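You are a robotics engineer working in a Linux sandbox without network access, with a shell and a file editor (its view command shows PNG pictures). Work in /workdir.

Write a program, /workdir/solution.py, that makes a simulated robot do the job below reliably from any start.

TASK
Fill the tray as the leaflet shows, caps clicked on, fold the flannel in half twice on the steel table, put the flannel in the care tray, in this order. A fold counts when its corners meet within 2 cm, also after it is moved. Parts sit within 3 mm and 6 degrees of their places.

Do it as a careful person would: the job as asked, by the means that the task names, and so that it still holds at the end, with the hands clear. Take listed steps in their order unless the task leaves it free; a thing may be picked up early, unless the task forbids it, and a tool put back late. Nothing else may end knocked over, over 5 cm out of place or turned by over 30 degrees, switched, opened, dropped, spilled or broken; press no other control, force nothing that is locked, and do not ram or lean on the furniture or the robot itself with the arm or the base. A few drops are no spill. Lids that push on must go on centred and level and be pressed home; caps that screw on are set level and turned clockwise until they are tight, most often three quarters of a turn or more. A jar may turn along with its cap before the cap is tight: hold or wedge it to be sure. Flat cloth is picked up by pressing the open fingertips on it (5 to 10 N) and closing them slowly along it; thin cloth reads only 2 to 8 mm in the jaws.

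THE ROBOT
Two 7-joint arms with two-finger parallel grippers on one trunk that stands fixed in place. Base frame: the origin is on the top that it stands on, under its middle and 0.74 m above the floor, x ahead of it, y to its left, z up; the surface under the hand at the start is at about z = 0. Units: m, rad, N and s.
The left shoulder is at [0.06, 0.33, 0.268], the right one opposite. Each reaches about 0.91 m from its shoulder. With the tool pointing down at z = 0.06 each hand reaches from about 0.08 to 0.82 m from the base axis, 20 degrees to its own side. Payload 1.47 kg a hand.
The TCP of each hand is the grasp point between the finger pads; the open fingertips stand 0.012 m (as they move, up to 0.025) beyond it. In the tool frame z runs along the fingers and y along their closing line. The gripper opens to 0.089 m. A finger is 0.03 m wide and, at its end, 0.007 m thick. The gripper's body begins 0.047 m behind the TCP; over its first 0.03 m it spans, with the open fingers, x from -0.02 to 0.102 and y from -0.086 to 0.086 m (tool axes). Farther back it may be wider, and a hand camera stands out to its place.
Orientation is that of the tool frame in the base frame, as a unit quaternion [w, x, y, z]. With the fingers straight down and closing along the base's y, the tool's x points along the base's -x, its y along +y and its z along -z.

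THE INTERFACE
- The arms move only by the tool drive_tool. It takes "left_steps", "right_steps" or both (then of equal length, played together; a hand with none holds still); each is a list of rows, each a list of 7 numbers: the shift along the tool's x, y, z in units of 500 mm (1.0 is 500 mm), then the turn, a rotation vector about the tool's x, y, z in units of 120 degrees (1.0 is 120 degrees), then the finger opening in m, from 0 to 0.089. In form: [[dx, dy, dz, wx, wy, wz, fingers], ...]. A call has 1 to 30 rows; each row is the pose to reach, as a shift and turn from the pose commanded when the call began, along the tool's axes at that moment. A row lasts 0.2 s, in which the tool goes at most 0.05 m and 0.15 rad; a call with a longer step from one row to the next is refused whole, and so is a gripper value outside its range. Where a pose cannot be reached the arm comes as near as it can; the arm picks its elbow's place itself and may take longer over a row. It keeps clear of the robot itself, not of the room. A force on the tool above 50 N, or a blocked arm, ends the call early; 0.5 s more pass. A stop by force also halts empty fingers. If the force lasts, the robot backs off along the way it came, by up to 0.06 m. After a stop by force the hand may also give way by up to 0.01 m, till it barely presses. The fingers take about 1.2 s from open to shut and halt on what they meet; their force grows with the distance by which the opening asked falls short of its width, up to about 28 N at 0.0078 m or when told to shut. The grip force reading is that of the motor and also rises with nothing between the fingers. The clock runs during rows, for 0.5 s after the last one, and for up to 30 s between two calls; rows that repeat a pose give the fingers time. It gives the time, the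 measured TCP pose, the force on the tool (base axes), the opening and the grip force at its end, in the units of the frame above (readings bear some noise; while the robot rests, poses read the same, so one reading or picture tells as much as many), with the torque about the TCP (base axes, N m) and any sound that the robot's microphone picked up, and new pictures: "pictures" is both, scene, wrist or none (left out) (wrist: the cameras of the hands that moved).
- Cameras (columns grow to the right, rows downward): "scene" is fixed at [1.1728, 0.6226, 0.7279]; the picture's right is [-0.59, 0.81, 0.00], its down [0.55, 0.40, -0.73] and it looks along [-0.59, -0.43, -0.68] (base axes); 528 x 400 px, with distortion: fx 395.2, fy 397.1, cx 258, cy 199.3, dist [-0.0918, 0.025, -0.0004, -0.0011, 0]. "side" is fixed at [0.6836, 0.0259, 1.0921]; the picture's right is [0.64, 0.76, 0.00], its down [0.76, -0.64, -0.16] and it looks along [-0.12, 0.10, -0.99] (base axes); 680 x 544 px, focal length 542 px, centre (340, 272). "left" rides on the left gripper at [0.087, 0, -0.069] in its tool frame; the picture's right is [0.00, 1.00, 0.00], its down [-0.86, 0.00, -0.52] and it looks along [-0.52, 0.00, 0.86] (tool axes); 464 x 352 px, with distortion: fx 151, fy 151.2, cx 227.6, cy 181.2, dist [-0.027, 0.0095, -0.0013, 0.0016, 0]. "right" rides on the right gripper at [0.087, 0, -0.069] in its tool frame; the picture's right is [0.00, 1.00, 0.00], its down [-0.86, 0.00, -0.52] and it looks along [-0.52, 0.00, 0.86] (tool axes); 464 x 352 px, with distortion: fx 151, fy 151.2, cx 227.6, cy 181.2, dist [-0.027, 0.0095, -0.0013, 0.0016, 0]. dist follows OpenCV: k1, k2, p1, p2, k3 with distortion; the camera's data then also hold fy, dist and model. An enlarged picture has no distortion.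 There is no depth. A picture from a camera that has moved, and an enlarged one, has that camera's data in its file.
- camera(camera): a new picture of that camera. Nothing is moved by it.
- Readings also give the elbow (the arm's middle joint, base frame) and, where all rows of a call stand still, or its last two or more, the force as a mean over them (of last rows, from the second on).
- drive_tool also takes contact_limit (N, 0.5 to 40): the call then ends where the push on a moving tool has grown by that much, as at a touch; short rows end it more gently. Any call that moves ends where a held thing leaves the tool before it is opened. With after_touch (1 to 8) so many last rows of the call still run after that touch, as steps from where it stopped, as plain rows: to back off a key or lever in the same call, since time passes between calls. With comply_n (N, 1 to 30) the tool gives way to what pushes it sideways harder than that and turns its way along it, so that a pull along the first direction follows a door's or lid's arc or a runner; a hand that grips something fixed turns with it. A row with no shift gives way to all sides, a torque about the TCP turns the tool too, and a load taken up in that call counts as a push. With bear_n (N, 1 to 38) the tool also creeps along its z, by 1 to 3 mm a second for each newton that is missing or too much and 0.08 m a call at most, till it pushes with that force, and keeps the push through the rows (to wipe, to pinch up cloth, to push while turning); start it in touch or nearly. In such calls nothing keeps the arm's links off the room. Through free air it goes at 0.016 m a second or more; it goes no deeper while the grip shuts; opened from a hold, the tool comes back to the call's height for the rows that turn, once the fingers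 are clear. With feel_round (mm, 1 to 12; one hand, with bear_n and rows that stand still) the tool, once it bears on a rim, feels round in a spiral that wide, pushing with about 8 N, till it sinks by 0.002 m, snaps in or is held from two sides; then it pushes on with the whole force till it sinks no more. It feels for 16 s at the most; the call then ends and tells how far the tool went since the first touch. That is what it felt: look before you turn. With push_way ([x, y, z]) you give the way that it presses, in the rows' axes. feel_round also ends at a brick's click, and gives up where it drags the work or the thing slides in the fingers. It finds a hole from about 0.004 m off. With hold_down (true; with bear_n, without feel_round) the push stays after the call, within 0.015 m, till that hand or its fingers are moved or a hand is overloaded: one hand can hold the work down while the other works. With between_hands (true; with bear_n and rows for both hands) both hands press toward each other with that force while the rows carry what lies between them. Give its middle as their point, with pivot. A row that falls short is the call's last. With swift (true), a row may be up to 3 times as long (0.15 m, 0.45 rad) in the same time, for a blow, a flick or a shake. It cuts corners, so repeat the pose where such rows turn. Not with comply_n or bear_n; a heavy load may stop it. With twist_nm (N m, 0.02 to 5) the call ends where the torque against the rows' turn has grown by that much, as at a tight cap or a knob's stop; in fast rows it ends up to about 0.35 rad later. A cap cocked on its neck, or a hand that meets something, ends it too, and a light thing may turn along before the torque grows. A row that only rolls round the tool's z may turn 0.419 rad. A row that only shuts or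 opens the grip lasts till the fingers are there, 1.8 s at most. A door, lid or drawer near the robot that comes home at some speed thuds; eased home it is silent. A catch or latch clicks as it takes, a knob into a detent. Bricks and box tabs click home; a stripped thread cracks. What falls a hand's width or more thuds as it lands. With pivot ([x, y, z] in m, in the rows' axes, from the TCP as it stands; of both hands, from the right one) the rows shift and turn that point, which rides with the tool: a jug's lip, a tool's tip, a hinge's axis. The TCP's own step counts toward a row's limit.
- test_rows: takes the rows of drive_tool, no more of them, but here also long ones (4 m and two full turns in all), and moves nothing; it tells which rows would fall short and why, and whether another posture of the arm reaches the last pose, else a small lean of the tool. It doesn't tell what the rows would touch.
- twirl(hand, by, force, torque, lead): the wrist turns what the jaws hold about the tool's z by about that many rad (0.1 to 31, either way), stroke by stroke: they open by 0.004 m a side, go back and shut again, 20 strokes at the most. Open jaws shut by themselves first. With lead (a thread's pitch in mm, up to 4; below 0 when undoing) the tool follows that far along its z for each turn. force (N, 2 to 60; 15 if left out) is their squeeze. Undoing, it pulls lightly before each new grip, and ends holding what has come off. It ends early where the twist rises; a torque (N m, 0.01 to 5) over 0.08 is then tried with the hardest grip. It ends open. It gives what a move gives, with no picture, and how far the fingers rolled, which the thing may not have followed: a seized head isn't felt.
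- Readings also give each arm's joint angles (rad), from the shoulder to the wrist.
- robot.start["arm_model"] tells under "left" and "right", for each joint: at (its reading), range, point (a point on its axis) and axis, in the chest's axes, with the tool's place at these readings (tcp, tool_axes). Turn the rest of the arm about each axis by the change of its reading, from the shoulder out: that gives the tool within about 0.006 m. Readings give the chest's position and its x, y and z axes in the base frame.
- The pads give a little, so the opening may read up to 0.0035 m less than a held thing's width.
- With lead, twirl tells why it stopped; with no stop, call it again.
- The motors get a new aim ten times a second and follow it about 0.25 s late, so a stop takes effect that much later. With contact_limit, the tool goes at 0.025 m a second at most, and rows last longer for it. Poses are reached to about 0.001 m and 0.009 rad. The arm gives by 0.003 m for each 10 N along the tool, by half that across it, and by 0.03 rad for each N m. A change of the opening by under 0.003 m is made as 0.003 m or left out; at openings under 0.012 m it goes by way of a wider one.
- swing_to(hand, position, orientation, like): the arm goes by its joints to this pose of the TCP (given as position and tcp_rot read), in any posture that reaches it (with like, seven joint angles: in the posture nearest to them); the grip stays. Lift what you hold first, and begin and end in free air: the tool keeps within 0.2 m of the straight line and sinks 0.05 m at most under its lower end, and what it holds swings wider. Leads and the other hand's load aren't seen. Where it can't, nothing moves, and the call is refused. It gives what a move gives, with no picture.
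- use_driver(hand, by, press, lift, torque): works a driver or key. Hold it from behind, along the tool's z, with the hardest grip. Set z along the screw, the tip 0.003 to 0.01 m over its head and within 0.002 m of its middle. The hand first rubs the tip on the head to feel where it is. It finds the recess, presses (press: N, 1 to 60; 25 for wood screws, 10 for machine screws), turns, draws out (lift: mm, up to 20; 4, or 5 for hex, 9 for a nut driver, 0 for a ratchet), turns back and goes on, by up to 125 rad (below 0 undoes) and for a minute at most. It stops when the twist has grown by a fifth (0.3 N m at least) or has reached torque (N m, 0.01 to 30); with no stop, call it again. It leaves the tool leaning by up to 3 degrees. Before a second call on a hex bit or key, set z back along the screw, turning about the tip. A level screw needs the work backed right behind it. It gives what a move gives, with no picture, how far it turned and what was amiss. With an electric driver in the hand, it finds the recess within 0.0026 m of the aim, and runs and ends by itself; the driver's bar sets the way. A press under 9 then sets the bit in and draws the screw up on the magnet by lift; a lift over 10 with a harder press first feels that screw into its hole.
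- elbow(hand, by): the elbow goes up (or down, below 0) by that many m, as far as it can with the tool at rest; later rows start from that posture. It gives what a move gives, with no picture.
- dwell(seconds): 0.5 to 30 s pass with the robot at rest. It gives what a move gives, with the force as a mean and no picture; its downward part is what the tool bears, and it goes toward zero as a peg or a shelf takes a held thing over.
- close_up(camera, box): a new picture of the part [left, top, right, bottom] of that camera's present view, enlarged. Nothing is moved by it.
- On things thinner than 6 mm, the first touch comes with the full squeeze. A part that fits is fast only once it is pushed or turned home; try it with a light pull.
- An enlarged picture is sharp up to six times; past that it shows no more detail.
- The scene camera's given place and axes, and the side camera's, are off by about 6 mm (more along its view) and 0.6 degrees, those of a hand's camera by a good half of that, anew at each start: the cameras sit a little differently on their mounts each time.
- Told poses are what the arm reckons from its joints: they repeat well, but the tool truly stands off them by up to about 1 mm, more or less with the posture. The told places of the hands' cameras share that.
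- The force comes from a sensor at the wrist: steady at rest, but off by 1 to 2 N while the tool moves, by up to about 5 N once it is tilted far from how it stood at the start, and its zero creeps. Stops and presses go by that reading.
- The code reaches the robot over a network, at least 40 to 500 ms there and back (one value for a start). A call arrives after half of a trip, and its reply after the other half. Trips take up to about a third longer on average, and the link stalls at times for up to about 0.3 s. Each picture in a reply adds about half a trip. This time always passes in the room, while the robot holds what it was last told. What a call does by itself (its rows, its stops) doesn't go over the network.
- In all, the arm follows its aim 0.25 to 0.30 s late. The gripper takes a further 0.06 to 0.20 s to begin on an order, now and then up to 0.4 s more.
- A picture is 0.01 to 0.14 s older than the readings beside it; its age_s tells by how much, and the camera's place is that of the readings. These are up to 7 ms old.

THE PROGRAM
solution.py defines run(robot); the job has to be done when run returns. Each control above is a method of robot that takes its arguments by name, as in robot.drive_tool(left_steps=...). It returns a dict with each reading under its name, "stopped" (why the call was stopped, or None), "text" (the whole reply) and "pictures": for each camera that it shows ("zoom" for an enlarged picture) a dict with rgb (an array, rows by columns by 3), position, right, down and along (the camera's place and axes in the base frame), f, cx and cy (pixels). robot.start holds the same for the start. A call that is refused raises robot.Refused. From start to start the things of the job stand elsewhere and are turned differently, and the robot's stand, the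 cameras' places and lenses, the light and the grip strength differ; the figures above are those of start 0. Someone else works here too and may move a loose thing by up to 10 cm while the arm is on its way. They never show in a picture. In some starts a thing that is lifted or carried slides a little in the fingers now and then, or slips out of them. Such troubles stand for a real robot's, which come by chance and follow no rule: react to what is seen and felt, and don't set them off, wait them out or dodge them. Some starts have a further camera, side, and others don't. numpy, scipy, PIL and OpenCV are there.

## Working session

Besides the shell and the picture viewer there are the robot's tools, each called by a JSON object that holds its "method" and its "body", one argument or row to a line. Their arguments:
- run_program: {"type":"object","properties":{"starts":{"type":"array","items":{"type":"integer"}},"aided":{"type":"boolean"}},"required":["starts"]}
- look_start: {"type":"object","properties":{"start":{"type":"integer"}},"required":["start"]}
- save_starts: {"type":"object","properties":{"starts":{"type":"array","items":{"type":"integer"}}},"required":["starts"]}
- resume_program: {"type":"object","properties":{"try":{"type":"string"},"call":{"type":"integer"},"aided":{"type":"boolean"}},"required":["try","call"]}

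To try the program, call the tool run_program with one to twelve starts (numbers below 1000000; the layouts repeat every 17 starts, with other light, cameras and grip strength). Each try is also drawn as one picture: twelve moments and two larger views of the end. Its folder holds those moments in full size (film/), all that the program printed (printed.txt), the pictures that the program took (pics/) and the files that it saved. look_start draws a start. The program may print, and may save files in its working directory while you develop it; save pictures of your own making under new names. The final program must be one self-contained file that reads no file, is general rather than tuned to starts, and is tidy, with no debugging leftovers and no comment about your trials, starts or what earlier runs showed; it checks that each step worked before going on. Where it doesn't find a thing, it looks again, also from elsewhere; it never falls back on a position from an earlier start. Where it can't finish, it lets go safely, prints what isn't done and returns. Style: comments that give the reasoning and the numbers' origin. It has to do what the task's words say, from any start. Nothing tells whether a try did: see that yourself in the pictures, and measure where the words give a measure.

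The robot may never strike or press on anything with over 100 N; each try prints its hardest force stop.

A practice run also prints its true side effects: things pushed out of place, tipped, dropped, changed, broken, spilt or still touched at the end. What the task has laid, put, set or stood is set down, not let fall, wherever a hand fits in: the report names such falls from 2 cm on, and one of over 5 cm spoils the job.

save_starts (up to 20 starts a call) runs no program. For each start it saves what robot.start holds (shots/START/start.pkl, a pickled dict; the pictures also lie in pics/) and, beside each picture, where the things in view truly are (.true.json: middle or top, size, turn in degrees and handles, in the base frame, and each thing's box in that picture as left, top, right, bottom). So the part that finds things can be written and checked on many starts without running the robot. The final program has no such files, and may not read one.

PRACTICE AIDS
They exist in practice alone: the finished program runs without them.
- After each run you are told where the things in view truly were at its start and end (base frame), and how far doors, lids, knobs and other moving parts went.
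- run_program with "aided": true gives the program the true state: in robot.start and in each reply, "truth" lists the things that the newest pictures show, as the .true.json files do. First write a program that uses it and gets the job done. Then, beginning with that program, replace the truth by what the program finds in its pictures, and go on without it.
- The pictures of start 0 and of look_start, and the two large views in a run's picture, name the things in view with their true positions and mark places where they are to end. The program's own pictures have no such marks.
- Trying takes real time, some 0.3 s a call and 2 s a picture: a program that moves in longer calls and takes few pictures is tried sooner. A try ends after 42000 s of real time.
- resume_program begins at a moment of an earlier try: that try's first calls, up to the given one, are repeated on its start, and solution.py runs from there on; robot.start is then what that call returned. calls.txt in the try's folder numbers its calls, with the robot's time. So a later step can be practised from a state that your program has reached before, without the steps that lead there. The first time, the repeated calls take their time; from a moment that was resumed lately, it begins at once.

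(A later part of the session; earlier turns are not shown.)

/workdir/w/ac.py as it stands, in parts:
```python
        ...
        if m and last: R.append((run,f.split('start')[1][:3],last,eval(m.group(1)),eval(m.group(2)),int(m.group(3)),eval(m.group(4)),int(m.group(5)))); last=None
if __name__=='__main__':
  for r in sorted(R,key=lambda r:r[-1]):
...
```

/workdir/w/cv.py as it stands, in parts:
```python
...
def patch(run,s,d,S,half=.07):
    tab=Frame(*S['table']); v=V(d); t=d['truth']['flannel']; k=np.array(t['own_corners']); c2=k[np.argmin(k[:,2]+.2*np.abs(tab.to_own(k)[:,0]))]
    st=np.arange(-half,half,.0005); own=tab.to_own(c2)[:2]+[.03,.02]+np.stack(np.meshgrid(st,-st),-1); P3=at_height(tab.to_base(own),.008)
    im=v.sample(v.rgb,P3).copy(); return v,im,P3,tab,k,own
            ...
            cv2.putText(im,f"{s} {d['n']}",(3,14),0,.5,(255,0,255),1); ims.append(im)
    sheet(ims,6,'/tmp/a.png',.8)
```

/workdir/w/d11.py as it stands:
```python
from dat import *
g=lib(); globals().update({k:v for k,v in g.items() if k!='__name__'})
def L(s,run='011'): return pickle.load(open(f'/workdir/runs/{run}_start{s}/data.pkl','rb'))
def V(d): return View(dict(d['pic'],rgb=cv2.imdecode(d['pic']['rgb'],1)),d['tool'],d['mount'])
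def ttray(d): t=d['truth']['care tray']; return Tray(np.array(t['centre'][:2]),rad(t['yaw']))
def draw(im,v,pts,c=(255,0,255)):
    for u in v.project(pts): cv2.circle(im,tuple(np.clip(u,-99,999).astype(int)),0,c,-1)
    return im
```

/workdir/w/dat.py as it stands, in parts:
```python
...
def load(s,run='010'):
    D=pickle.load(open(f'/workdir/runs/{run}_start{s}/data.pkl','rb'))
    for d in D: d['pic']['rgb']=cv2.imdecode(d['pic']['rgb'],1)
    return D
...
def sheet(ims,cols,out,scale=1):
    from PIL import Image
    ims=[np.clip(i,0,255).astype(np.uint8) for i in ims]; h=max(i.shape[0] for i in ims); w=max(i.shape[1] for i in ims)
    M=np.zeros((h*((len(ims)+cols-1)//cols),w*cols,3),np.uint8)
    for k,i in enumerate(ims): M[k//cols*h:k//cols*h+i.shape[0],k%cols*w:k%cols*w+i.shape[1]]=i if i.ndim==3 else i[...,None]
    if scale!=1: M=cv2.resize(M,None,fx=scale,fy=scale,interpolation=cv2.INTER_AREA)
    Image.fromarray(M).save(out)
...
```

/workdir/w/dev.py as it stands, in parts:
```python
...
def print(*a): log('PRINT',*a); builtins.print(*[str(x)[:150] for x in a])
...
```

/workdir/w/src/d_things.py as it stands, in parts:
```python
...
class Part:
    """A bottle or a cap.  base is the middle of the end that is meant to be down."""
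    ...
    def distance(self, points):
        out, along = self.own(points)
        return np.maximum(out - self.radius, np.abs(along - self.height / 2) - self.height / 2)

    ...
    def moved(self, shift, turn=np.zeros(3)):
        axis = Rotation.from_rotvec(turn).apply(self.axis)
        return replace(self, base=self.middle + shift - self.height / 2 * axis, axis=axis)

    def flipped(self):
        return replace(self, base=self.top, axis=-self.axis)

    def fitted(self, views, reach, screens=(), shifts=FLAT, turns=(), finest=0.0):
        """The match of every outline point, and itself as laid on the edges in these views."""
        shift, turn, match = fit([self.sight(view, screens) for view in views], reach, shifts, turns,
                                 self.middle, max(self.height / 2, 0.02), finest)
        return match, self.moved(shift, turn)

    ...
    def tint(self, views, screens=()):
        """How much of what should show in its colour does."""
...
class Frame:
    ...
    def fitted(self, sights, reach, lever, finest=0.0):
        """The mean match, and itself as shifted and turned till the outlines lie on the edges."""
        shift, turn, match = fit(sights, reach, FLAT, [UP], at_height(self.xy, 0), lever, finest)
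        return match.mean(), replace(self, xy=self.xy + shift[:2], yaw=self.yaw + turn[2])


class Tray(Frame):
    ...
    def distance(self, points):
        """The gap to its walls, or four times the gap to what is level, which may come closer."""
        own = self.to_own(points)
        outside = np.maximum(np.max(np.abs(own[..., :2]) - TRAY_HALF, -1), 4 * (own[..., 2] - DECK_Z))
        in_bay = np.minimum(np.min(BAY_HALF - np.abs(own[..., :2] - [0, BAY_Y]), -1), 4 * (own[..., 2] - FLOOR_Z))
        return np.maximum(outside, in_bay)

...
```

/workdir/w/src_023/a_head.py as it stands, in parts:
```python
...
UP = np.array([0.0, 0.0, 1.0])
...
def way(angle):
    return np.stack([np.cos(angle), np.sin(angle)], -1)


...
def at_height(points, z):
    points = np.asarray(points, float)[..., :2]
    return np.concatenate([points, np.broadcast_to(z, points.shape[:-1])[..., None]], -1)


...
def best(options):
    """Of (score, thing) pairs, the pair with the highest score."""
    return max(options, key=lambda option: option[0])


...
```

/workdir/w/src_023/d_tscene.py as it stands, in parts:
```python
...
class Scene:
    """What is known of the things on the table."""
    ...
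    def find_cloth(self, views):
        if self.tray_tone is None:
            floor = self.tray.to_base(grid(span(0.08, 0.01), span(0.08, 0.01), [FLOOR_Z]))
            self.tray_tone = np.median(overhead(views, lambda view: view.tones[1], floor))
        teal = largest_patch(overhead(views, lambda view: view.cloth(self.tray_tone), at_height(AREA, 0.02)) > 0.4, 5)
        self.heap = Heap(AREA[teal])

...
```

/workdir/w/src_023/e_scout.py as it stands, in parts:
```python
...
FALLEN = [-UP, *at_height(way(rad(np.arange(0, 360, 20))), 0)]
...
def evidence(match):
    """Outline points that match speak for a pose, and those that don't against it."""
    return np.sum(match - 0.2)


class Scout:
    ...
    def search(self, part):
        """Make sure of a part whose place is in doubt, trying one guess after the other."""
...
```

```bash
cd /workdir/w; cat > seq.py <<'E'
import re,glob,sys
for run in sys.argv[1:]:
  for f in sorted(glob.glob(f'/workdir/runs/{run}*/log.txt')):
    o=[]
    for l in open(f).read().splitlines():
        m=re.search(r'\] (spread|peel|first_fold|second_fold|stow)$',l)
        if m: o.append(dict(spread='s',peel='P',first_fold='F1',second_fold='F2',stow='ST')[m.group(1)])
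        if ' take ' in l and o and o[-1] in 'sP': o[-1]+='/'.join(str(round(float(w)*1e3)) for w in re.findall(r"\((\d\.\d+)",l))
        m=re.search(r'look \d .*area (\S+)',l)
        if m: o.append(m.group(1)[1:] if m.group(1)[0]=='0' else '1.')
        if 'Setback with the fl' in l: o.append('!')
    if len(o)>10 or 1: print(run,f.split('start')[1][:3],' '.join(o))
E
python3 seq.py 019 022 023 024 | cut -c1-250
```

```text
019 681 .35 s6/3 .99 F1 .48 F2 .25 ST .26
019 682 .38 s5/4 .99 F1 .49 P6 .52 s4/2 .99 F1 .48 F2 .25 ST .26
019 683 .34 s5/4 .99 F1 .48 F2 .24 ST .26
019 684 
019 685 .25 s8/4 .97 s5/4 1. F1 .49 F2 .25 ST .26
019 687 .24 s7/3 .94 s7/4 .95 s4/4 .47 s4/4 .87 s4/6 .50 P3 ! .39 P10 .36 s8/8 .45 s3/4 .99 F1 .49 F2
019 688 .23 s7/6 .98 F1 .48 F2 .25 ST .26
019 690 .36 s5/6 .98 F1 .49 F2 .25 ST .26
019 691 
019 693 .37 s5/4 .99 F1 .48 F2 .24 ST .25
019 694 .23 s6/4 .98 F1 .49 F2 P8 .41 s4/5 .58 s4/8 .71 s7/6 .42 s10/4 ! .40 s
019 696 .24 s6/4 .89 s4/4 .99 F1 .48 F2 .25 ST .26
022 767 .38 s5/3 .99 F1 .49 F2 .25 ST .26 P ! .26
022 777 .36 s5/4 .98 F1 .48 F2 .25 ST .26 P4 ! .29
022 780 .39 s5/4 .99 F1 .48 F2 .25 ST .26 P ! .26
022 784 .37 s6/5 .99 F1 .48 F2 .25 ST .25 P ! .26
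022 794 .35 s5/4 .99 F1 .48 F2 .25 ST .26 P4 .41 s5/6 .55 s3/4 .51 P8 .41 s12/5 .53 s10/5 .60 s ! .59 s5/6
022 797 .39 s4/4 .99 F1 .48 F2 .25 ST .26 P4 .37 s4/8 .43 s9/4 .94 s4/8 .99 F1 .48 F2 .24 ST .25
022 801 .38 s5/3 .99 F1 .48 F2 .26 ST .25 P ! .25
022 811 .36 s5/4 .98 F1 .48 F2 .25 ST .25 P8 .48 s6/7 .51 s7/5 .44 P7 .24 s8/4 .40 s5/4 .68 s4/4 .61 s
022 814 .39 s4/4 .92 s4/6 .99 F1 .48 F2 .25 ST .27 P6 .53 s4/4 .99 F1 .48 F2 .24 ST .25
022 818 .38 s5/3 .98 F1 .49 F2 .25 ST .25 P4 .48 s6/4 .91 s4/4 .99 F1 .48 F2 .26 ST .27
022 828 .36 s5/4 .98 F1 .48 F2 .25 ST .26 P4 .33 s5/6 .65 s ! .67 s3/5 .37 s7/4 .70 s5/4 .99 F1 .48 F2 .26 ST .29
022 831 .39 s5/4 .99 F1 .48 F2 .25 ST .27 P5 .45 s6/4 .48 s6/5 .55 P4 .43 s5/6 .60 s3/4 .81 s5/4 .94 s4/4 .99 F1
023 850 .31 s6/8 .97 s4/5 .99 F1 .49 F2 .24 ST .25
023 851 .35 s5/4 .98 F1 .51 F2 .25 ST .26 P4 .33 s4/8 .26 s4/4 .33 P9 .42 s12/7 .64 s
023 854 .23 s8/4 .97 F1 .48 F2 .25 ST .25
023 856 .37 s6/4 1. F1 .49 F2 .25 ST .24 P4 .44 s ! .46 s6/4 ! .59 P4 .50 s8/6 .67 s8/8 .54 P9 .34 s
023 857 .24 s5/3 .95 s4/4 .80 s3/4 .99 F1 .50 F2 .25 ST .25
023 859 .35 s5/4 .99 F1 .48 F2 .25 ST .25
023 860 .36 s6/6 .99 F1 .48 F2 .25 ST .25 P4 .37 s ! .37 s4/8 .38 P4 .36 s7/9 .65 s4/5
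023 861 .37 s4/4 .99 F1 .48 F2 .25 ST .25 P ! .25 P7 .33 s !
023 862 .35 s5/5 .98 F1 .48 F2 .25 ST .23 P6 .48 s4/5 .99 F1 .48 F2 .24 P4 .39 s11/4 .63 s7/5 .76 s
023 864 .23 s7/4 .97 s4/4 1. F1 .49 F2 .25 ST .27
023 865 .39 s4/4 .99 F1 .49 F2 .24 ST P5 .50 s2/5 .92 s4/3 .80 s7/3 .98 F1 .46 P8 .49 s5/3 .98 F1
023 866 
024 699 .37 s6/6 .99 F1 .48 F2 .25 .24 .24 ST .26
024 709 .36 s4/5 .99 F1 .48 F2 .25 .24 .24 ST .25
024 712 .39 s5/4 .99 F1 .48 F2 .25 .25 .25 ST .26
024 716 .38 s5/6 .99 F1 .48 F2 .24 .24 .24 ST .25
024 726 .36 s5/4 .99 F1 .48 F2 .25
024 729 .39 s5/4 .99 F1 .48 F2 .26 .25 .25 ST .26
024 733 .38 s5/4 .99 F1 .48 F2 .24
024 743 .36 s4/4 1. F1 .49 F2 .25 .24 .24 ST .25
024 746 .39 s5/4 .99 F1 .48 F2 .25 .24 .25 ST .26
024 750 .38 s5/3 .99 F1 .48 F2 .25 .25 .25 ST .26
024 760 .35 s5/4 .98 F1 .48 F2 .24
024 763 .39 s4/4 .99 F1 .48 F2 .25 .24 .24 ST .25
```

```bash
cd /workdir; sed -n 14,48p runs/023_start866/log.txt | cut -c1-200; cd w; python3 - <<'E'
from d11 import *
D=L(866,'023'); print(len(D)); 
for i,d in enumerate(D):
    if d['n']>125 and d['n']<255: print(i,d['n'],d['tag'][-30:],d['truth'].get('blue cap',{}).get('centre'),end=' | ')
print({k:v for k,v in D[-1]['truth']['blue cap'].items()})
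E
```

```text
[111 196]   hold [0, -1, 0] tilt 0.3
[122 215]     ['press'] drive_tool  None snap
[123 216]   press True
[123 216] placed orange cap [0, -1, 0]
[129 228]     ['insert'] drive_tool  stopped in row 11 (left hand): the held thing left the tool; the commanded pose is now the measured one 
[129 228] PRINT Setback with the blue cap: stopped in row 11 (left hand): the held thing left the tool; the commanded pose is now the measured one
[145 243] sort_out {} missing []
[152 262]   hold [1, -1, 1] tilt 0.3
[164 281]     ['press'] drive_tool  stopped in row 11 (left hand): the force on the tool changed by as much as was asked; the commanded pose now lies on the row's line, as far along as t snap
[165 282]   press True
[165 282] placed white cap [-1, -2, 0]
[172 296]   hold [0, -1, -1] tilt 0.2
[183 314]     ['press'] drive_tool  None snap
[184 315]   press True
[184 315] placed yellow cap [0, -2, 0]
[191 330]   hold [0, 0, -1] tilt 0.3
[202 348]     ['press'] drive_tool  None snap
[203 349]   press True
[203 349] placed red cap [1, -1, 0]
[205 353]   not home blue cap
[211 361]   inspect blue cap [2, 0, -1] -> None
[227 377] sort_out {} missing []
[233 387]   inspect blue cap [-2, 2, -1] -> None
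[245 399] sort_out {} missing []
[251 410]   inspect blue cap [2, -2, -1] -> None
[251 410] PRINT Setback with the blue cap: it is not to be seen
[267 425] sort_out {} missing []
[269 431]   not home blue cap
[275 439]   inspect blue cap [2, -2, -1] -> None
[291 456] sort_out {} missing []
[297 467]   inspect blue cap [-2, 2, -1] -> None
[309 479] sort_out {} missing []
[315 490]   inspect blue cap [2, -2, -1] -> None
[315 490] PRINT Setback with the blue cap: it is not to be seen
[331 505] sort_out {} missing []
214
41 127 bring/pick/confirm [0.423, 0.01, 0.012] | 42 135 find_tray/survey [0.374, -0.04, 0.013] | 43 136 find_tray/survey [0.374, -0.04, 0.013] | 44 137 find_tray/survey [0.374, -0.04, 0.013] | 45 139 find_tray/survey [0.374, -0.04, 0.013] | 46 140 find_tray/survey [0.374, -0.04, 0.013] | 47 141 find_tray/survey [0.374, -0.04, 0.013] | 48 143 find_tray/survey [0.374, -0.04, 0.013] | 49 144 find_tray/survey [0.374, -0.04, 0.013] | 50 145 find_tray/survey [0.374, -0.04, 0.013] | 51 147 bring/pick/confirm [0.374, -0.04, 0.013] | 52 149 bring/pick/confirm [0.374, -0.04, 0.013] | 53 152 bring/insert/check_hold [0.374, -0.04, 0.013] | 54 160 bring/is_home [0.374, -0.04, 0.013] | 55 167 bring/pick/confirm [0.374, -0.04, 0.013] | 56 169 bring/pick/confirm [0.374, -0.04, 0.013] | 57 172 bring/insert/check_hold [0.374, -0.04, 0.013] | 58 179 bring/is_home [0.374, -0.04, 0.013] | 59 186 bring/pick/confirm [0.374, -0.04, 0.013] | 60 188 bring/pick/confirm [0.374, -0.04, 0.013] | 61 191 bring/insert/check_hold [0.374, -0.04, 0.013] | 62 198 bring/is_home [0.374, -0.04, 0.013] | 63 205 bring/is_home [0.374, -0.04, 0.013] | 64 207 bring/search/inspect [0.374, -0.04, 0.013] | 65 209 bring/search/inspect [0.374, -0.04, 0.013] | 66 211 bring/search/inspect [0.374, -0.04, 0.013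] | 67 213 bring/search/survey [0.374, -0.04, 0.013] | 68 214 bring/search/survey [0.374, -0.04, 0.013] | 69 215 bring/search/survey [0.374, -0.04, 0.013] | 70 217 bring/search/survey [0.374, -0.04, 0.013] | 71 218 bring/search/survey [0.374, -0.04, 0.013] | 72 219 bring/search/survey [0.374, -0.04, 0.013] | 73 221 bring/search/survey [0.374, -0.04, 0.013] | 74 222 bring/search/survey [0.374, -0.04, 0.013] | 75 223 bring/search/survey [0.374, -0.04, 0.013] | 76 225 bring/search/survey [0.374, -0.04, 0.013] | 77 226 bring/search/survey [0.374, -0.04, 0.013] | 78 227 bring/search/survey [0.374, -0.04, 0.013] | 79 229 bring/search/inspect [0.374, -0.04, 0.013] | 80 231 bring/search/inspect [0.374, -0.04, 0.013] | 81 233 bring/search/inspect [0.374, -0.04, 0.013] | 82 235 bring/search/survey [0.374, -0.04, 0.013] | 83 236 bring/search/survey [0.374, -0.04, 0.013] | 84 237 bring/search/survey [0.374, -0.04, 0.013] | 85 239 bring/search/survey [0.374, -0.04, 0.013] | 86 240 bring/search/survey [0.374, -0.04, 0.013] | 87 241 bring/search/survey [0.374, -0.04, 0.013] | 88 243 bring/search/survey [0.374, -0.04, 0.013] | 89 244 bring/search/survey [0.374, -0.04, 0.013] | 90 245 bring/search/survey [0.374, -0.04, 0.013] | 91 247 bring/search/inspect [0.374, -0.04, 0.013] | 92 249 bring/search/inspect [0.374, -0.04, 0.013] | 93 251 bring/search/inspect [0.374, -0.04, 0.013] | {'name': 'blue cap', 'centre': [0.374, -0.04, 0.013], 'size': [0.026, 0.026, 0.024], 'yaw': 121.0, 'tilt': 90, 'foot_top_z': [-0.003, 0.028]}
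```

```bash
cd /workdir/w; python3 - <<'E'
from d11 import *
D=L(866,'023'); vs=[V(D[i]) for i in (64,65,66)]
sheet([v.rgb for v in vs]+[V(D[41]).rgb],4,'/tmp/a.png',.7)
t=D[64]['truth']['blue cap']; c=np.array(t['centre']); print(t, D[64]['truth']['flannel']['own_corners'])
S=pickle.load(open(sorted(glob.glob('/workdir/runs/023_start866/state_*.pkl'))[0],'rb')) if glob.glob('/workdir/runs/023_start866/state_*.pkl') else None
sc=Scene(); sc.tray=ttray(D[64]); sv=[V(D[i]) for i in range(42,51)]; sc.find_cloth(sv); print('heap dist',sc.heap.distance(c))
part=Part('blue','cap',c-[0,0,.012])
fits=[replace(part, axis=axis, base=part.middle - part.height / 2 * axis).fitted(vs, 0.024, [sc.tray, sc.heap], np.eye(3), finest=0.0015) for axis in (UP, *FALLEN)]
for m,g_ in sorted(fits,key=lambda f:-evidence(f[0]))[:4]: print(round(evidence(m),1),len(m),m.mean().round(2),g_.axis,(g_.middle-c)*1e3)
guess=best((evidence(m),g_) for m,g_ in fits)[1]; tilts=np.linalg.svd(guess.axis[None])[2][1:]
for g_ in (guess,guess.flipped()):
    scr=[sc.tray,sc.heap]; _,g_=g_.fitted(vs,.006,scr,np.eye(3),tilts); m,g_=g_.fitted(vs,.002,scr,np.eye(3),tilts); print('rec',evidence(m),len(m),m.sum()/(len(m)+5),g_.axis,(g_.middle-c)*1e3,g_.tint(vs,scr),g_.steady)
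E
```

```text
{'name': 'blue cap', 'centre': [0.374, -0.04, 0.013], 'size': [0.026, 0.026, 0.024], 'yaw': 121.0, 'tilt': 90, 'foot_top_z': [-0.003, 0.028]} [[0.212, -0.037, 0.003], [0.254, 0.058, 0.003], [0.26, 0.18, 0.004], [0.274, -0.032, 0.011]]
heap dist 0.03804759208325706
26.7 265 0.3 [-0.5   0.87  0.  ] [-1. -1. -1.]
24.8 251 0.3 [0.77 0.64 0.  ] [-1. -1.  0.]
24.4 252 0.3 [-0.77 -0.64  0.  ] [ 0. -1.  0.]
22.3 242 0.29 [ 0.5  -0.87  0.  ] [-1.  0.  0.]
rec 9.581675 278 0.23032393 [-0.5   0.86 -0.08] [-0.56 -0.16  1.31] 0.8421511 True
rec 4.850943 232 0.21624872 [ 0.51 -0.84  0.18] [-0.59 -0.38  0.22] 0.9151936 True
```

View /tmp/a.png

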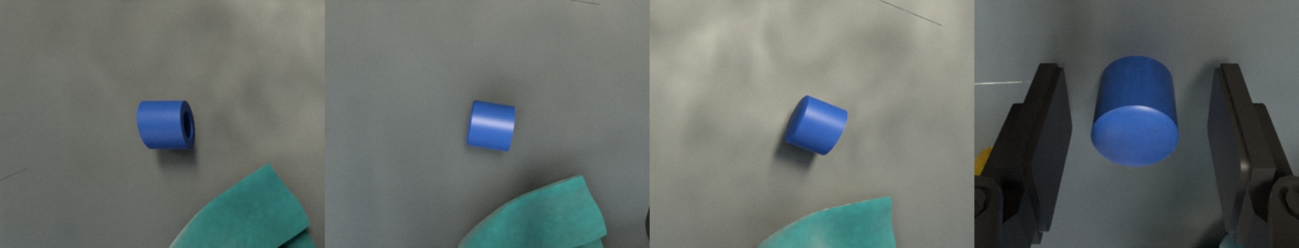

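```bash
cd /workdir/w; cat > mt.py <<'E'
from d11 import *
import os
from multiprocessing import Pool
def job(a):
    run,s=a; out=[]; rng=np.random.default_rng(0)
    try: D=L(s,run)
    except Exception: return out
    for d in D:
        if not d['tag'].endswith('confirm') or d['cur'] not in d['truth']: continue
        t=d['truth'][d['cur']]; col,kind=KEY[d['cur']]
        if t.get('tilt',0)>5: continue
        p=Part(col,kind); p=replace(p,base=np.array(t['centre'])-[0,0,p.height/2]); v=V(d)
        def rec(g_):
            _,g_=g_.fitted([v],.014,[]); m,g_=g_.fitted([v],.002,[]); return m.sum()/(len(m)+5),g_.tint([v]),np.linalg.norm(g_.middle-p.middle)
        try: out.append((run,s,str(p),*rec(p),*rec(p.moved(at_height(.028*way(rng.uniform(0,7)),0)))))
        except Exception as e: pass
    return out
if __name__=='__main__':
    jobs=[(f.split('/')[-1][:3],f.split('start')[1]) for r in ('019','023') for f in glob.glob(f'/workdir/runs/{r}_start*')]
    R=sum(Pool(os.cpu_count()).map(job,jobs),[]); print(len(R),os.cpu_count())
    for r in sorted(R,key=lambda r:r[3])[:14]: print(r[:3],np.round(r[3:6],3))
    W=[r for r in R if r[8]>.004]; print('wrong',len(W))
    for r in sorted(W,key=lambda r:-r[6]*(r[7]>.3))[:10]: print(r[:3],np.round(r[6:],3))
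    print('tinted'); 
    for r in sorted([r for r in W if 'white' not in r[2]],key=lambda r:-r[7])[:8]: print(r[:3],np.round(r[6:],3))
E
time python3 mt.py
```

```text
498 2
('019', '690', 'yellow cap') [0. 0. 0.]
('019', '681', 'blue cap') [0. 0. 0.]
('019', '683', 'blue bottle') [0. 0. 0.]
('023', '861', 'orange cap') [0. 0. 0.]
('019', '694', 'yellow bottle') [0.23 0.   0.  ]
('023', '851', 'yellow bottle') [0.28 0.86 0.  ]
('023', '856', 'white bottle') [0.28 0.49 0.  ]
('023', '854', 'white bottle') [0.29 0.55 0.  ]
('023', '851', 'white bottle') [0.3  0.48 0.  ]
('019', '685', 'white bottle') [0.31 0.53 0.  ]
('023', '865', 'white bottle') [0.31 0.51 0.  ]
('023', '850', 'white bottle') [0.32 0.45 0.  ]
('023', '857', 'white bottle') [0.32 0.51 0.  ]
('019', '681', 'yellow bottle') [0.33 0.94 0.  ]
wrong 498
('023', '861', 'orange cap') [0.25 0.32 0.03]
('019', '684', 'yellow cap') [0.21 0.44 0.03]
('019', '682', 'white bottle') [0.19 0.48 0.01]
('023', '862', 'white bottle') [0.19 0.58 0.01]
('023', '862', 'white cap') [0.18 0.34 0.04]
('023', '859', 'red bottle') [0.18 0.73 0.01]
('023', '861', 'white bottle') [0.17 0.57 0.01]
('019', '681', 'white bottle') [0.17 0.45 0.01]
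('019', '696', 'white cap') [0.17 0.38 0.04]
('019', '694', 'white bottle') [0.17 0.47 0.01]
tinted
('019', '688', 'orange cap') [0.13 0.83 0.01]
('023', '861', 'orange bottle') [0.17 0.78 0.01]
('019', '684', 'yellow cap') [0.17 0.77 0.01]
('023', '859', 'red bottle') [0.18 0.73 0.01]
('023', '862', 'yellow cap') [0.11 0.72 0.01]
('023', '861', 'yellow cap') [0.16 0.71 0.01]
('019', '684', 'orange bottle') [0.15 0.7  0.01]
('023', '866', 'red bottle') [0.15 0.7  0.01]
real	0m19.643s
user	0m36.320s
sys	0m1.349s
```

```bash
cd /workdir/w; cp -r src src_024; cat ed.py; sed -n 120,209p src/c_view.py
```

```text
def sub(f,a,b,n=1):
    import glob; f=glob.glob('/workdir/w/src/'+f+'*')[0]
    s=open(f).read(); assert s.count(a)==n,(f,a,s.count(a)); open(f,'w').write(s.replace(a,b))

def line(start, end, step=0.002):
    """Points along a line, and its direction at each."""
    points = np.linspace(start, end, int(np.linalg.norm(end - start) / step) + 2)[1:-1]
    return points, unit(end - start) + 0 * points


def polygon(corners, step):
    return joined([line(a, b, step) for a, b in zip(corners, np.roll(corners, -1, 0))])


def joined(outlines):
    return tuple(np.concatenate(arrays) for arrays in zip(*outlines))


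def hidden(points, eye, screens):
    """Which points have one of the screens (things that can tell what they hold) before them."""
    rays = points[:, None] + unit(eye - points)[:, None] * np.geomspace(0.001, 0.12, 30)[:, None]
    return np.any([np.zeros(len(points), bool), *(screen.holds(rays).any(1) for screen in screens)], 0)


def sight(view, outline, screens=()):
    """A view with the part of an outline that it shows."""
    seen = view.shows(outline[0])
    seen[seen] = ~hidden(outline[0][seen], view.eye, screens)
    return view, (outline[0][seen], outline[1][seen])


def fit(sights, reach, shifts=FLAT, turns=(), pivot=0.0, lever=1.0, finest=0.0):
    """Lay outlines on the edges in their views, from coarse to fine.

    They move together along the shifts and round the turns (axes through the pivot), by
    about reach; a turn counts as the way it makes at the lever.  Gives the shift, the
    turn as a rotation vector, and the match of every point.
    """
    sights = [(view, outline) for view, outline in sights if len(outline[0])]
    if not sights:
        return np.zeros(3), np.zeros(3), np.zeros(1)
    fields = [np.array([shift + 0 * points for shift in shifts]
                       + [np.cross(axis, points - pivot) / lever for axis in turns]) for _, (points, _) in sights]
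    pixel = min(view.pixel(points.mean(0)) for view, (points, _) in sights)
    best = np.zeros(len(shifts) + len(turns))
    step = max(reach / {2: 12, 3: 6}.get(len(best), 2), min(pixel, reach / 2), finest)
    while True:
        trials = best + grid(*[span(reach, step)] * len(best))
        matches = np.hstack([view.match(outline, np.tensordot(trials, field, 1), step)
                             for (view, outline), field in zip(sights, fields)])
        index = matches.sum(1).argmax()
        best = trials[index]
        if step <= max(0.3 * pixel, finest):
            turn = best[len(shifts):] @ np.reshape(turns, (-1, 3)) / lever
            return best[:len(shifts)] @ np.array(shifts), turn, matches[index]
        reach, step = step, step / 2


class Eyes:
    """The left hand's camera."""

    def __init__(self, arms):
        self.arms = arms
        self.mount = np.zeros(6)

    def view(self, picture):
        arms = self.arms
        return View(picture, (arms.position("left"), arms.axes("left"), arms.width("left")), self.mount)

    def whole(self):
        return self.view(self.arms.call("camera", camera="left")["pictures"]["left"])

    def enlarged(self, box):
        box = np.round(box).astype(int).tolist()
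        return self.view(self.arms.call("close_up", camera="left", box=box)["pictures"]["zoom"])

    def expected(self):
        """The geometry of a picture taken now, without taking one."""
        position, axes = self.arms.position("left"), self.arms.axes("left")
        right, down, along = CAMERA_AXES @ axes.T
        return self.view(dict(self.arms.robot.start["pictures"]["left"], position=position + axes @ CAMERA_AT,
                              right=right, down=down, along=along))

    def close(self, points, margin):
        """An enlarged picture that holds these points, with a margin round them."""
        view, points = self.expected(), np.atleast_2d(points)
        where = view.project(np.concatenate([points + margin * side for side in np.r_[view.frame.T, -view.frame.T]]))
        low, high = np.clip(where.min(0), 0, view.size), np.clip(where.max(0), 0, view.size)
        # More than six times shows no more detail.
        half = np.clip(np.max((high - low) / view.size), 1 / 6, 1) * view.size / 2
        middle = np.clip((low + high) / 2, half, view.size - half)
        return self.enlarged(np.r_[middle - half, middle + half])
```

```bash
cd /workdir/w; cat src/a_head.py src/b_arms.py src/e_pilot.py
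```

```text
"""Fill the care tray, cap the bottles, fold the flannel twice and lay it in the tray.

The leaflet shows each bottle in the socket that is ringed in its colour, and then
each cap on the bottle of its colour.  The left hand does that work and its camera
does the looking; the right hand joins in for the flannel.

A pose is [x, y, z, yaw, pitch, roll, opening].  Yaw is the heading of the hand's
camera side, and a positive pitch leans the fingers toward that side.  In a pose
that is asked for, KEEP leaves a value as it is.  Units are m, rad and N.
"""
from contextlib import suppress
from dataclasses import dataclass, field, replace
from functools import cached_property
from itertools import permutations

import cv2
import numpy as np
from scipy.ndimage import gaussian_filter, label, maximum_filter
from scipy.optimize import least_squares
from scipy.spatial import cKDTree
from scipy.spatial.distance import cdist
from scipy.spatial.transform import Rotation

rad = np.radians
KEEP = np.nan
UP = np.array([0.0, 0.0, 1.0])
FLAT = np.eye(3)[:2]
SQUARE = np.array([[-1.0, -1], [1, -1], [1, 1], [-1, 1]])

# The robot, from its description.
HANDS = ("left", "right")
SHOULDER = {"left": np.array([0.06, 0.33, 0.268]), "right": np.array([0.06, -0.33, 0.268])}
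CAMERA_AT = np.array([0.087, 0.0, -0.069])
CAMERA_AXES = np.array([[0, 1, 0], [-0.8557, 0, -0.5174], [-0.5174, 0, 0.8557]])
WIDE = 0.089

# The tray, measured in its own frame: x runs along the row of sockets.
TRAY_HALF = np.array([0.125, 0.1375])
DECK_Z = 0.035  # with the rings on it
FLOOR_Z = 0.004
SEAT_Z = 0.012  # the bottom of a socket
ROW_Y = -0.109
BAY_Y = 0.0275
BAY_HALF = np.array([0.12, 0.105])
SOCKET_X = {"orange": -0.0940, "blue": -0.0483, "white": -0.0005, "yellow": 0.0513, "red": 0.0970}
RING_EDGES = (0.0008, 0.0041)  # a ring's inner and outer edge, beyond its bottle's radius

# The parts, measured in close pictures: a bottle's radius, height, neck radius and
# shoulder height, and its cap's radius and height.
SIZES = {
    "orange": (0.015, 0.084, 0.009, 0.066, 0.015, 0.026),
    "blue": (0.013, 0.072, 0.007, 0.056, 0.013, 0.024),
    "white": (0.019, 0.052, 0.016, 0.044, 0.020, 0.016),
    "yellow": (0.017, 0.066, 0.013, 0.056, 0.017, 0.018),
    "red": (0.011, 0.076, 0.008, 0.064, 0.012, 0.020),
}

# Hue (middle, half width, in degrees) and least saturation of each colour.
HUES = {
    "red": (2, 12, 0.35),
    "orange": (24, 10, 0.40),
    "yellow": (50, 15, 0.40),
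    "green": (115, 40, 0.14),
    "blue": (222, 16, 0.38),
}


class Trouble(Exception):
    """A step did not work."""


class Slip(Trouble):
    """What was held has left the fingers."""


class Refusal(Trouble):
    """The robot would not take a call, and nothing moved."""


def unit(vector):
    return vector / np.maximum(np.linalg.norm(vector, axis=-1, keepdims=True), 1e-12)


def way(angle):
    return np.stack([np.cos(angle), np.sin(angle)], -1)


def heading(vector):
    return np.arctan2(vector[1], vector[0])


def across(vector):
    """The vector turned a quarter to the left."""
    return np.stack([-vector[..., 1], vector[..., 0]], -1)


def nearest_turn(angle, near, period=2 * np.pi):
    """The angle, plus the multiple of period that brings it closest to near."""
    return near + (angle - near + period / 2) % period - period / 2


def at_height(points, z):
    points = np.asarray(points, float)[..., :2]
    return np.concatenate([points, np.broadcast_to(z, points.shape[:-1])[..., None]], -1)


def grid(*axes):
    return np.stack(np.meshgrid(*axes, indexing="ij"), -1).reshape(-1, len(axes))


def span(reach, step):
    count = int(round(reach / step))
    return np.arange(-count, count + 1) * step


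def largest_patch(mask, size):
    """The largest patch of a mask, without what is thinner than this many cells."""
    patches, _ = label(cv2.morphologyEx(mask.astype(np.uint8), cv2.MORPH_OPEN, np.ones((size, size), np.uint8)))
    return patches == 1 + np.bincount(patches.ravel(), minlength=2)[1:].argmax()


def best(options):
    """Of (score, thing) pairs, the pair with the highest score."""
    return max(options, key=lambda option: option[0])


def tool_axes(yaw, pitch=0.0, roll=0.0):
    down = Rotation.from_euler("z", yaw).as_matrix() * [1, -1, -1]
    return down @ Rotation.from_euler("YX", [pitch, roll]).as_matrix()


def azimuth(hand, point):
    return heading(np.asarray(point)[:2] - SHOULDER[hand][:2])


def tip_length(opening):
    """How far the fingertips stand beyond the TCP; they swing forward as they shut."""
    return np.interp(opening, [0, 0.03, 0.05, 0.07, WIDE], [0.025, 0.0248, 0.0227, 0.0185, 0.012])


# ---------------------------------------------------------------- moving


class Arms:
    """The robot's controls, with poses in the base frame and the newest readings."""

    def __init__(self, robot):
        self.robot = robot
        self.now = dict(robot.start)
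        self.heard = []
        self.opening = {hand: min(WIDE, robot.start[hand + "_width"]) for hand in HANDS}

    def call(self, control, **arguments):
        try:
            reply = getattr(self.robot, control)(**arguments)
        except self.robot.Refused as refusal:
            raise Refusal(refusal) from None
        self.now.update(reply)
        self.heard += reply.get("heard", "").replace(",", " ").split()
        return reply

    def position(self, hand):
        return np.array(self.now[hand + "_position"], float)

    def axes(self, hand):
        return Rotation.from_quat(np.roll(self.now[hand + "_tcp_rot"], -1)).as_matrix()

    def joints(self, hand):
        return np.array(self.now[hand + "_joint angles"], float)

    def width(self, hand):
        return self.now[hand + "_width"]

    def pose(self, hand):
        """The present pose, with the yaw unwound as the last joint has it."""
        axes, position = self.axes(hand), self.position(hand)
        wound = azimuth(hand, position) + self.joints(hand)[6] * (1 if hand == "left" else -1)
        yaw = nearest_turn(np.arctan2(axes[0, 1], -axes[1, 1]), wound)
        pitch, roll, _ = Rotation.from_matrix(tool_axes(yaw).T @ axes).as_euler("YXZ")
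        return np.array([*position, yaw, pitch, roll, self.opening[hand]])

    def rows(self, paths, step):
        """Each hand's list of poses, cut into rows along straight lines and in step."""
        rows = {hand: [self.pose(hand)] for hand in paths}
        for goals in zip(*paths.values()):
            legs = [np.nan_to_num(np.array(goal, float) - rows[hand][-1]) for hand, goal in zip(paths, goals)]
            need = max(max(np.linalg.norm(leg[:3]) / step, np.abs(leg[3:6]).sum() / 0.14) for leg in legs)
            count = max(1, int(np.ceil(need)))
            for hand, leg in zip(paths, legs):
                rows[hand] += list(rows[hand][-1] + np.outer(np.arange(1, count + 1) / count, leg))
        return {hand: np.array(poses[1:]) for hand, poses in rows.items()}

    def move(self, paths, step=0.045, **options):
        """Take each hand through its poses.  Only a contact_limit may end that early."""
        rows = self.rows(paths, step)
        while True:
            # A call has 30 rows at most, and its turn must stay under half a circle.
            count = min(30, *(np.sum(np.cumprod(np.abs(poses[:, 3] - self.pose(hand)[3]) < 2.7))
                              for hand, poses in rows.items()))
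            steps = {hand + "_steps": self.steps(hand, poses[:count]) for hand, poses in rows.items()}
            aims = {hand: poses[count - 1] for hand, poses in rows.items()}
            reply = self.call("drive_tool", **steps, **options)
            for hand, poses in rows.items():
                self.opening[hand] = aims[hand][6]
                rows[hand] = poses[count:]
            if reply["stopped"] and "contact_limit" not in options:
                raise (Slip if "left the tool" in reply["stopped"] else Trouble)(reply["stopped"])
            if "out of reach" in reply["text"] and not self.arrived(aims):
                raise Trouble("the arm does not get there")
            if reply["stopped"] or not len(rows[hand]):
                return reply

    def arrived(self, aims):
        return all(np.linalg.norm(self.position(hand) - pose[:3]) < 0.004
                   and np.trace(self.axes(hand).T @ tool_axes(*pose[3:6])) > 1 + 2 * np.cos(0.04) for hand, pose in aims.items())

    def steps(self, hand, poses):
        """Poses as the rows of drive_tool: shifts in 0.5 m and turns in 120 degrees."""
        position, axes = self.position(hand), self.axes(hand)
        return [np.r_[(pose[:3] - position) @ axes / 0.5,
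                      Rotation.from_matrix(axes.T @ tool_axes(*pose[3:6])).as_rotvec() / rad(120),
                      np.clip(pose[6], 0, WIDE)].tolist() for pose in poses]

    def to(self, hand, xy=(KEEP, KEEP), z=KEEP, yaw=KEEP, pitch=KEEP, roll=KEEP, opening=KEEP, **options):
        return self.move({hand: [[*xy[:2], z, yaw, pitch, roll, opening]]}, **options)

    def fingers(self, hands, opening):
        for hand in hands:
            self.opening[hand] = opening
        return self.call("drive_tool", **{hand + "_steps": [[0, 0, 0, 0, 0, 0, opening]] for hand in hands})

    def links(self, hand, joints):
        """The TCP, the tool's axes and each joint's point and axis, by the robot's arm model."""
        model = self.robot.start["arm_model"][hand]
        turn, shift = np.eye(3), np.array(self.robot.start["chest position"], float)
        points, axes = np.array(model["point"]), unit(np.array(model["axis"]))
        for i, angle in enumerate(joints - model["at"]):
            own = turn @ cv2.Rodrigues(axes[i] * angle)[0]
            shift = shift + (turn - own) @ points[i]
            turn = own
            points[i], axes[i] = turn @ points[i] + shift, turn @ axes[i]
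        return turn @ model["tcp"] + shift, turn @ np.array(model["tool_axes"]).T, points, axes

    def solve(self, hand, joints, pose, free=slice(None), rounds=2):
        """The joint angles for a pose, by the least change of the free joints."""
        joints = np.array(joints)
        for _ in range(rounds):
            position, turned, points, axes = self.links(hand, joints)
            miss = np.r_[pose[:3] - position, cv2.Rodrigues(tool_axes(*pose[3:6]) @ turned.T)[0].ravel()]
            rates = np.c_[np.cross(axes, position - points), axes][free].T
            change = rates.T @ np.linalg.solve(rates @ rates.T + 1e-4 * np.eye(6), miss)
            joints[free] += change / max(1.0, np.abs(change).max() / 0.4)
        return joints

    def foresee(self, hand, joints, path):
        """The joint angles along a path: the robot, too, changes its joints as little as it can."""
        course = [joints]
        for pose in self.rows({hand: path}, 0.045)[hand]:
            course.append(self.solve(hand, course[-1], pose))
        return course

    def twisted(self, hand, pose, twist):
        """Joint angles for a pose, elbow up, with the upper arm twisted by this much."""
        toward, side = azimuth(hand, pose), 1 if hand == "left" else -1
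        joints = np.array([-side * toward, 0.3, 0, 1.8, 0, 1.0, side * (pose[3] - toward)])
        for share in (0, 0.5, 1):
            joints[2] = share * twist
            joints = self.solve(hand, joints, pose, [0, 1, 3, 4, 5, 6], 8)
        return joints

    def swing(self, hand, joints):
        """Change to this posture with the tool where it is; tells whether the robot did."""
        try:
            reply = self.call("swing_to", hand=hand, position=self.now[hand + "_position"],
                              orientation=self.now[hand + "_tcp_rot"], like=joints.tolist())
        except Refusal:
            return False
        if reply["stopped"]:
            raise Trouble(reply["stopped"])
        return True


# ---------------------------------------------------------------- getting about

TRAVEL_Z = 0.145  # the fingertips clear the tallest capped bottle by 2 cm
SWING_Z = 0.21  # a change of posture may dip the tool by 5 cm
# Where each hand is out of the other's way, and the right one out of the pictures.
ASIDE = {"left": np.array([0.58, 0.32, 0.33, rad(-30), 0, 0, WIDE]), "right": np.array([0.3, -0.56, 0.3, rad(20), 0, 0, 0.06])}
TWISTS = (-0.8, -0.4, 0.0, 0.4, 0.8)
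# Balls (x, y, z, radius) that fill out the mast between the arms, and a hand in its tool frame.
MAST = np.r_[[[0, 0, 0.03, 0.05], [0, 0, 0.07, 0.045]], np.linspace([-0.01, 0, 0.11, 0.025], [-0.13, 0, 0.6, 0.025], 15)]
HAND_BALLS = np.concatenate([grid([0], [-0.04, 0.04], [0], [0.025]), grid([0], [-0.05, 0, 0.05], [-0.07, -0.12], [0.038]),
                             grid([0.075], [0], [-0.075], [0.035]), grid([0], [0], [-0.17, -0.22], [0.048])])


class Pilot:
    """Takes a hand from place to place over the things, and minds its elbow.

    The upper arm's twist creeps with every trip of the hand.  Left alone, the
    elbow would end up in the leaflet or down on the table.
    """

    def __init__(self, arms, scene):
        self.arms, self.scene = arms, scene

    def strain(self, hand, course):
        """How awkward a run of joint angles is: 0 is easy, 1 is worth a change of posture."""
        course = np.array(course)
        strain = 4 * max(0, np.abs(course[:, 2]).max() - 0.9) + 4 * max(0, np.abs(course[:, 6]).max() - 2.85)
        strain += 4 * max(0, np.abs(course[:, 4]).max() - 1.3)
        gap = 0.03
        for joints in course[::2]:
            _, _, points, axes = self.arms.links(hand, joints)
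            upper = np.outer([0, 0.2, 0.4, 0.7, 1], points[2] - SHOULDER[hand]) + SHOULDER[hand]
            # The links are 0.047 in radius; the first third of the upper arm runs 0.062 aside.
            body = np.concatenate([upper, upper[:3] - 0.062 * axes[1], np.linspace(points[3], points[4], 4)])
            gap = min(gap, body[:, 2].min() - 0.16)
            if self.scene.leaflet:
                gap = min(gap, self.scene.leaflet.distance(body).min() - 0.047)
        return strain + (0.03 - gap) / 0.005

    def ease(self, hand, path):
        """Take the posture, here in free air, in which the path ahead is easiest."""
        arms = self.arms
        now = self.strain(hand, arms.foresee(hand, arms.joints(hand), path))
        if now < 1:
            return
        postures = [arms.twisted(hand, arms.pose(hand), twist) for twist in TWISTS]
        strains = [self.strain(hand, arms.foresee(hand, joints, path)) + 0.2 * abs(joints[2]) for joints in postures]
        for index in np.argsort(strains):
            if strains[index] > now - 0.6:
                return
            if arms.position(hand)[2] < SWING_Z - 0.01:
                arms.to(hand, z=SWING_Z)
            if arms.swing(hand, arms.twisted(hand, arms.pose(hand), TWISTS[index])):
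                return

    def balls(self, hand, pose):
        """Middles and radii of balls that fill out the hand, the wrist, the forearm and the shoulder at a pose."""
        _, _, points, _ = self.arms.links(hand, self.arms.twisted(hand, pose, 0.0))
        middles = np.concatenate([pose[:3] + HAND_BALLS[:, :3] @ tool_axes(*pose[3:6]).T,
                                  np.linspace(points[3], points[4], 6), points[5:],
                                  at_height([SHOULDER[hand]] * 4, [0.04, 0.12, 0.2, 0.28])])
        return np.c_[middles, np.r_[HAND_BALLS[:, 3], [0.05] * 8, [0.07] * 4]]

    def apart(self, poses):
        """The least gap between the two arms, and from them to the mast, at a pose for each hand."""
        left, right = (self.balls(hand, np.array(poses[hand])) for hand in HANDS)
        return min((cdist(some[:, :3], others[:, :3]) - some[:, 3:] - others[:, 3]).min()
                   for some, others in ((left, right), (left, MAST), (right, MAST)))

    def route(self, hand, pose, over):
        """Up to a height, across and down to the pose."""
        start, goal, shoulder = self.arms.pose(hand), np.array(pose, float), SHOULDER[hand][:2]
        clear = np.r_[start[:2], max(start[2], min(over, TRAVEL_Z)), start[3:]]
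        start[2] = max(start[2], over, goal[2])
        goal[2] = max(over, goal[2])
        path = [start, goal]
        # Turned round with a steep pitch, the wrist would go through straight.
        if max(abs(start[4]), abs(goal[4])) > rad(35):
            path[1:1] = [np.r_[end[:4], 0, end[5:]] for end in path]
        # Close by its shoulder the arm would fold up, so the way bends round that.
        middle = (start[:2] + goal[:2]) / 2 - shoulder
        if np.linalg.norm(middle) < 0.22:
            path.insert(len(path) // 2, np.r_[shoulder + 0.25 * unit(middle), (start + goal)[2:4] / 2, 0, 0, KEEP])
        for point in path:
            # A stretched arm can only be higher if it is drawn in.
            while np.linalg.norm(point[:2] - shoulder) > 0.55 and not reachable(hand, point[:3], tool_axes(*point[3:6])):
                point[:2] -= 0.01 * unit(point[:2] - shoulder)
        return [clear, *path, pose]

    def travel(self, hand, pose, over=TRAVEL_Z, then=(), step=0.045):
        """Go to a pose over the things; then is the path that is meant to follow."""
        self.ease(hand, self.route(hand, pose, over) + list(then))
        self.arms.move({hand: self.route(hand, pose, over)}, step)
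```

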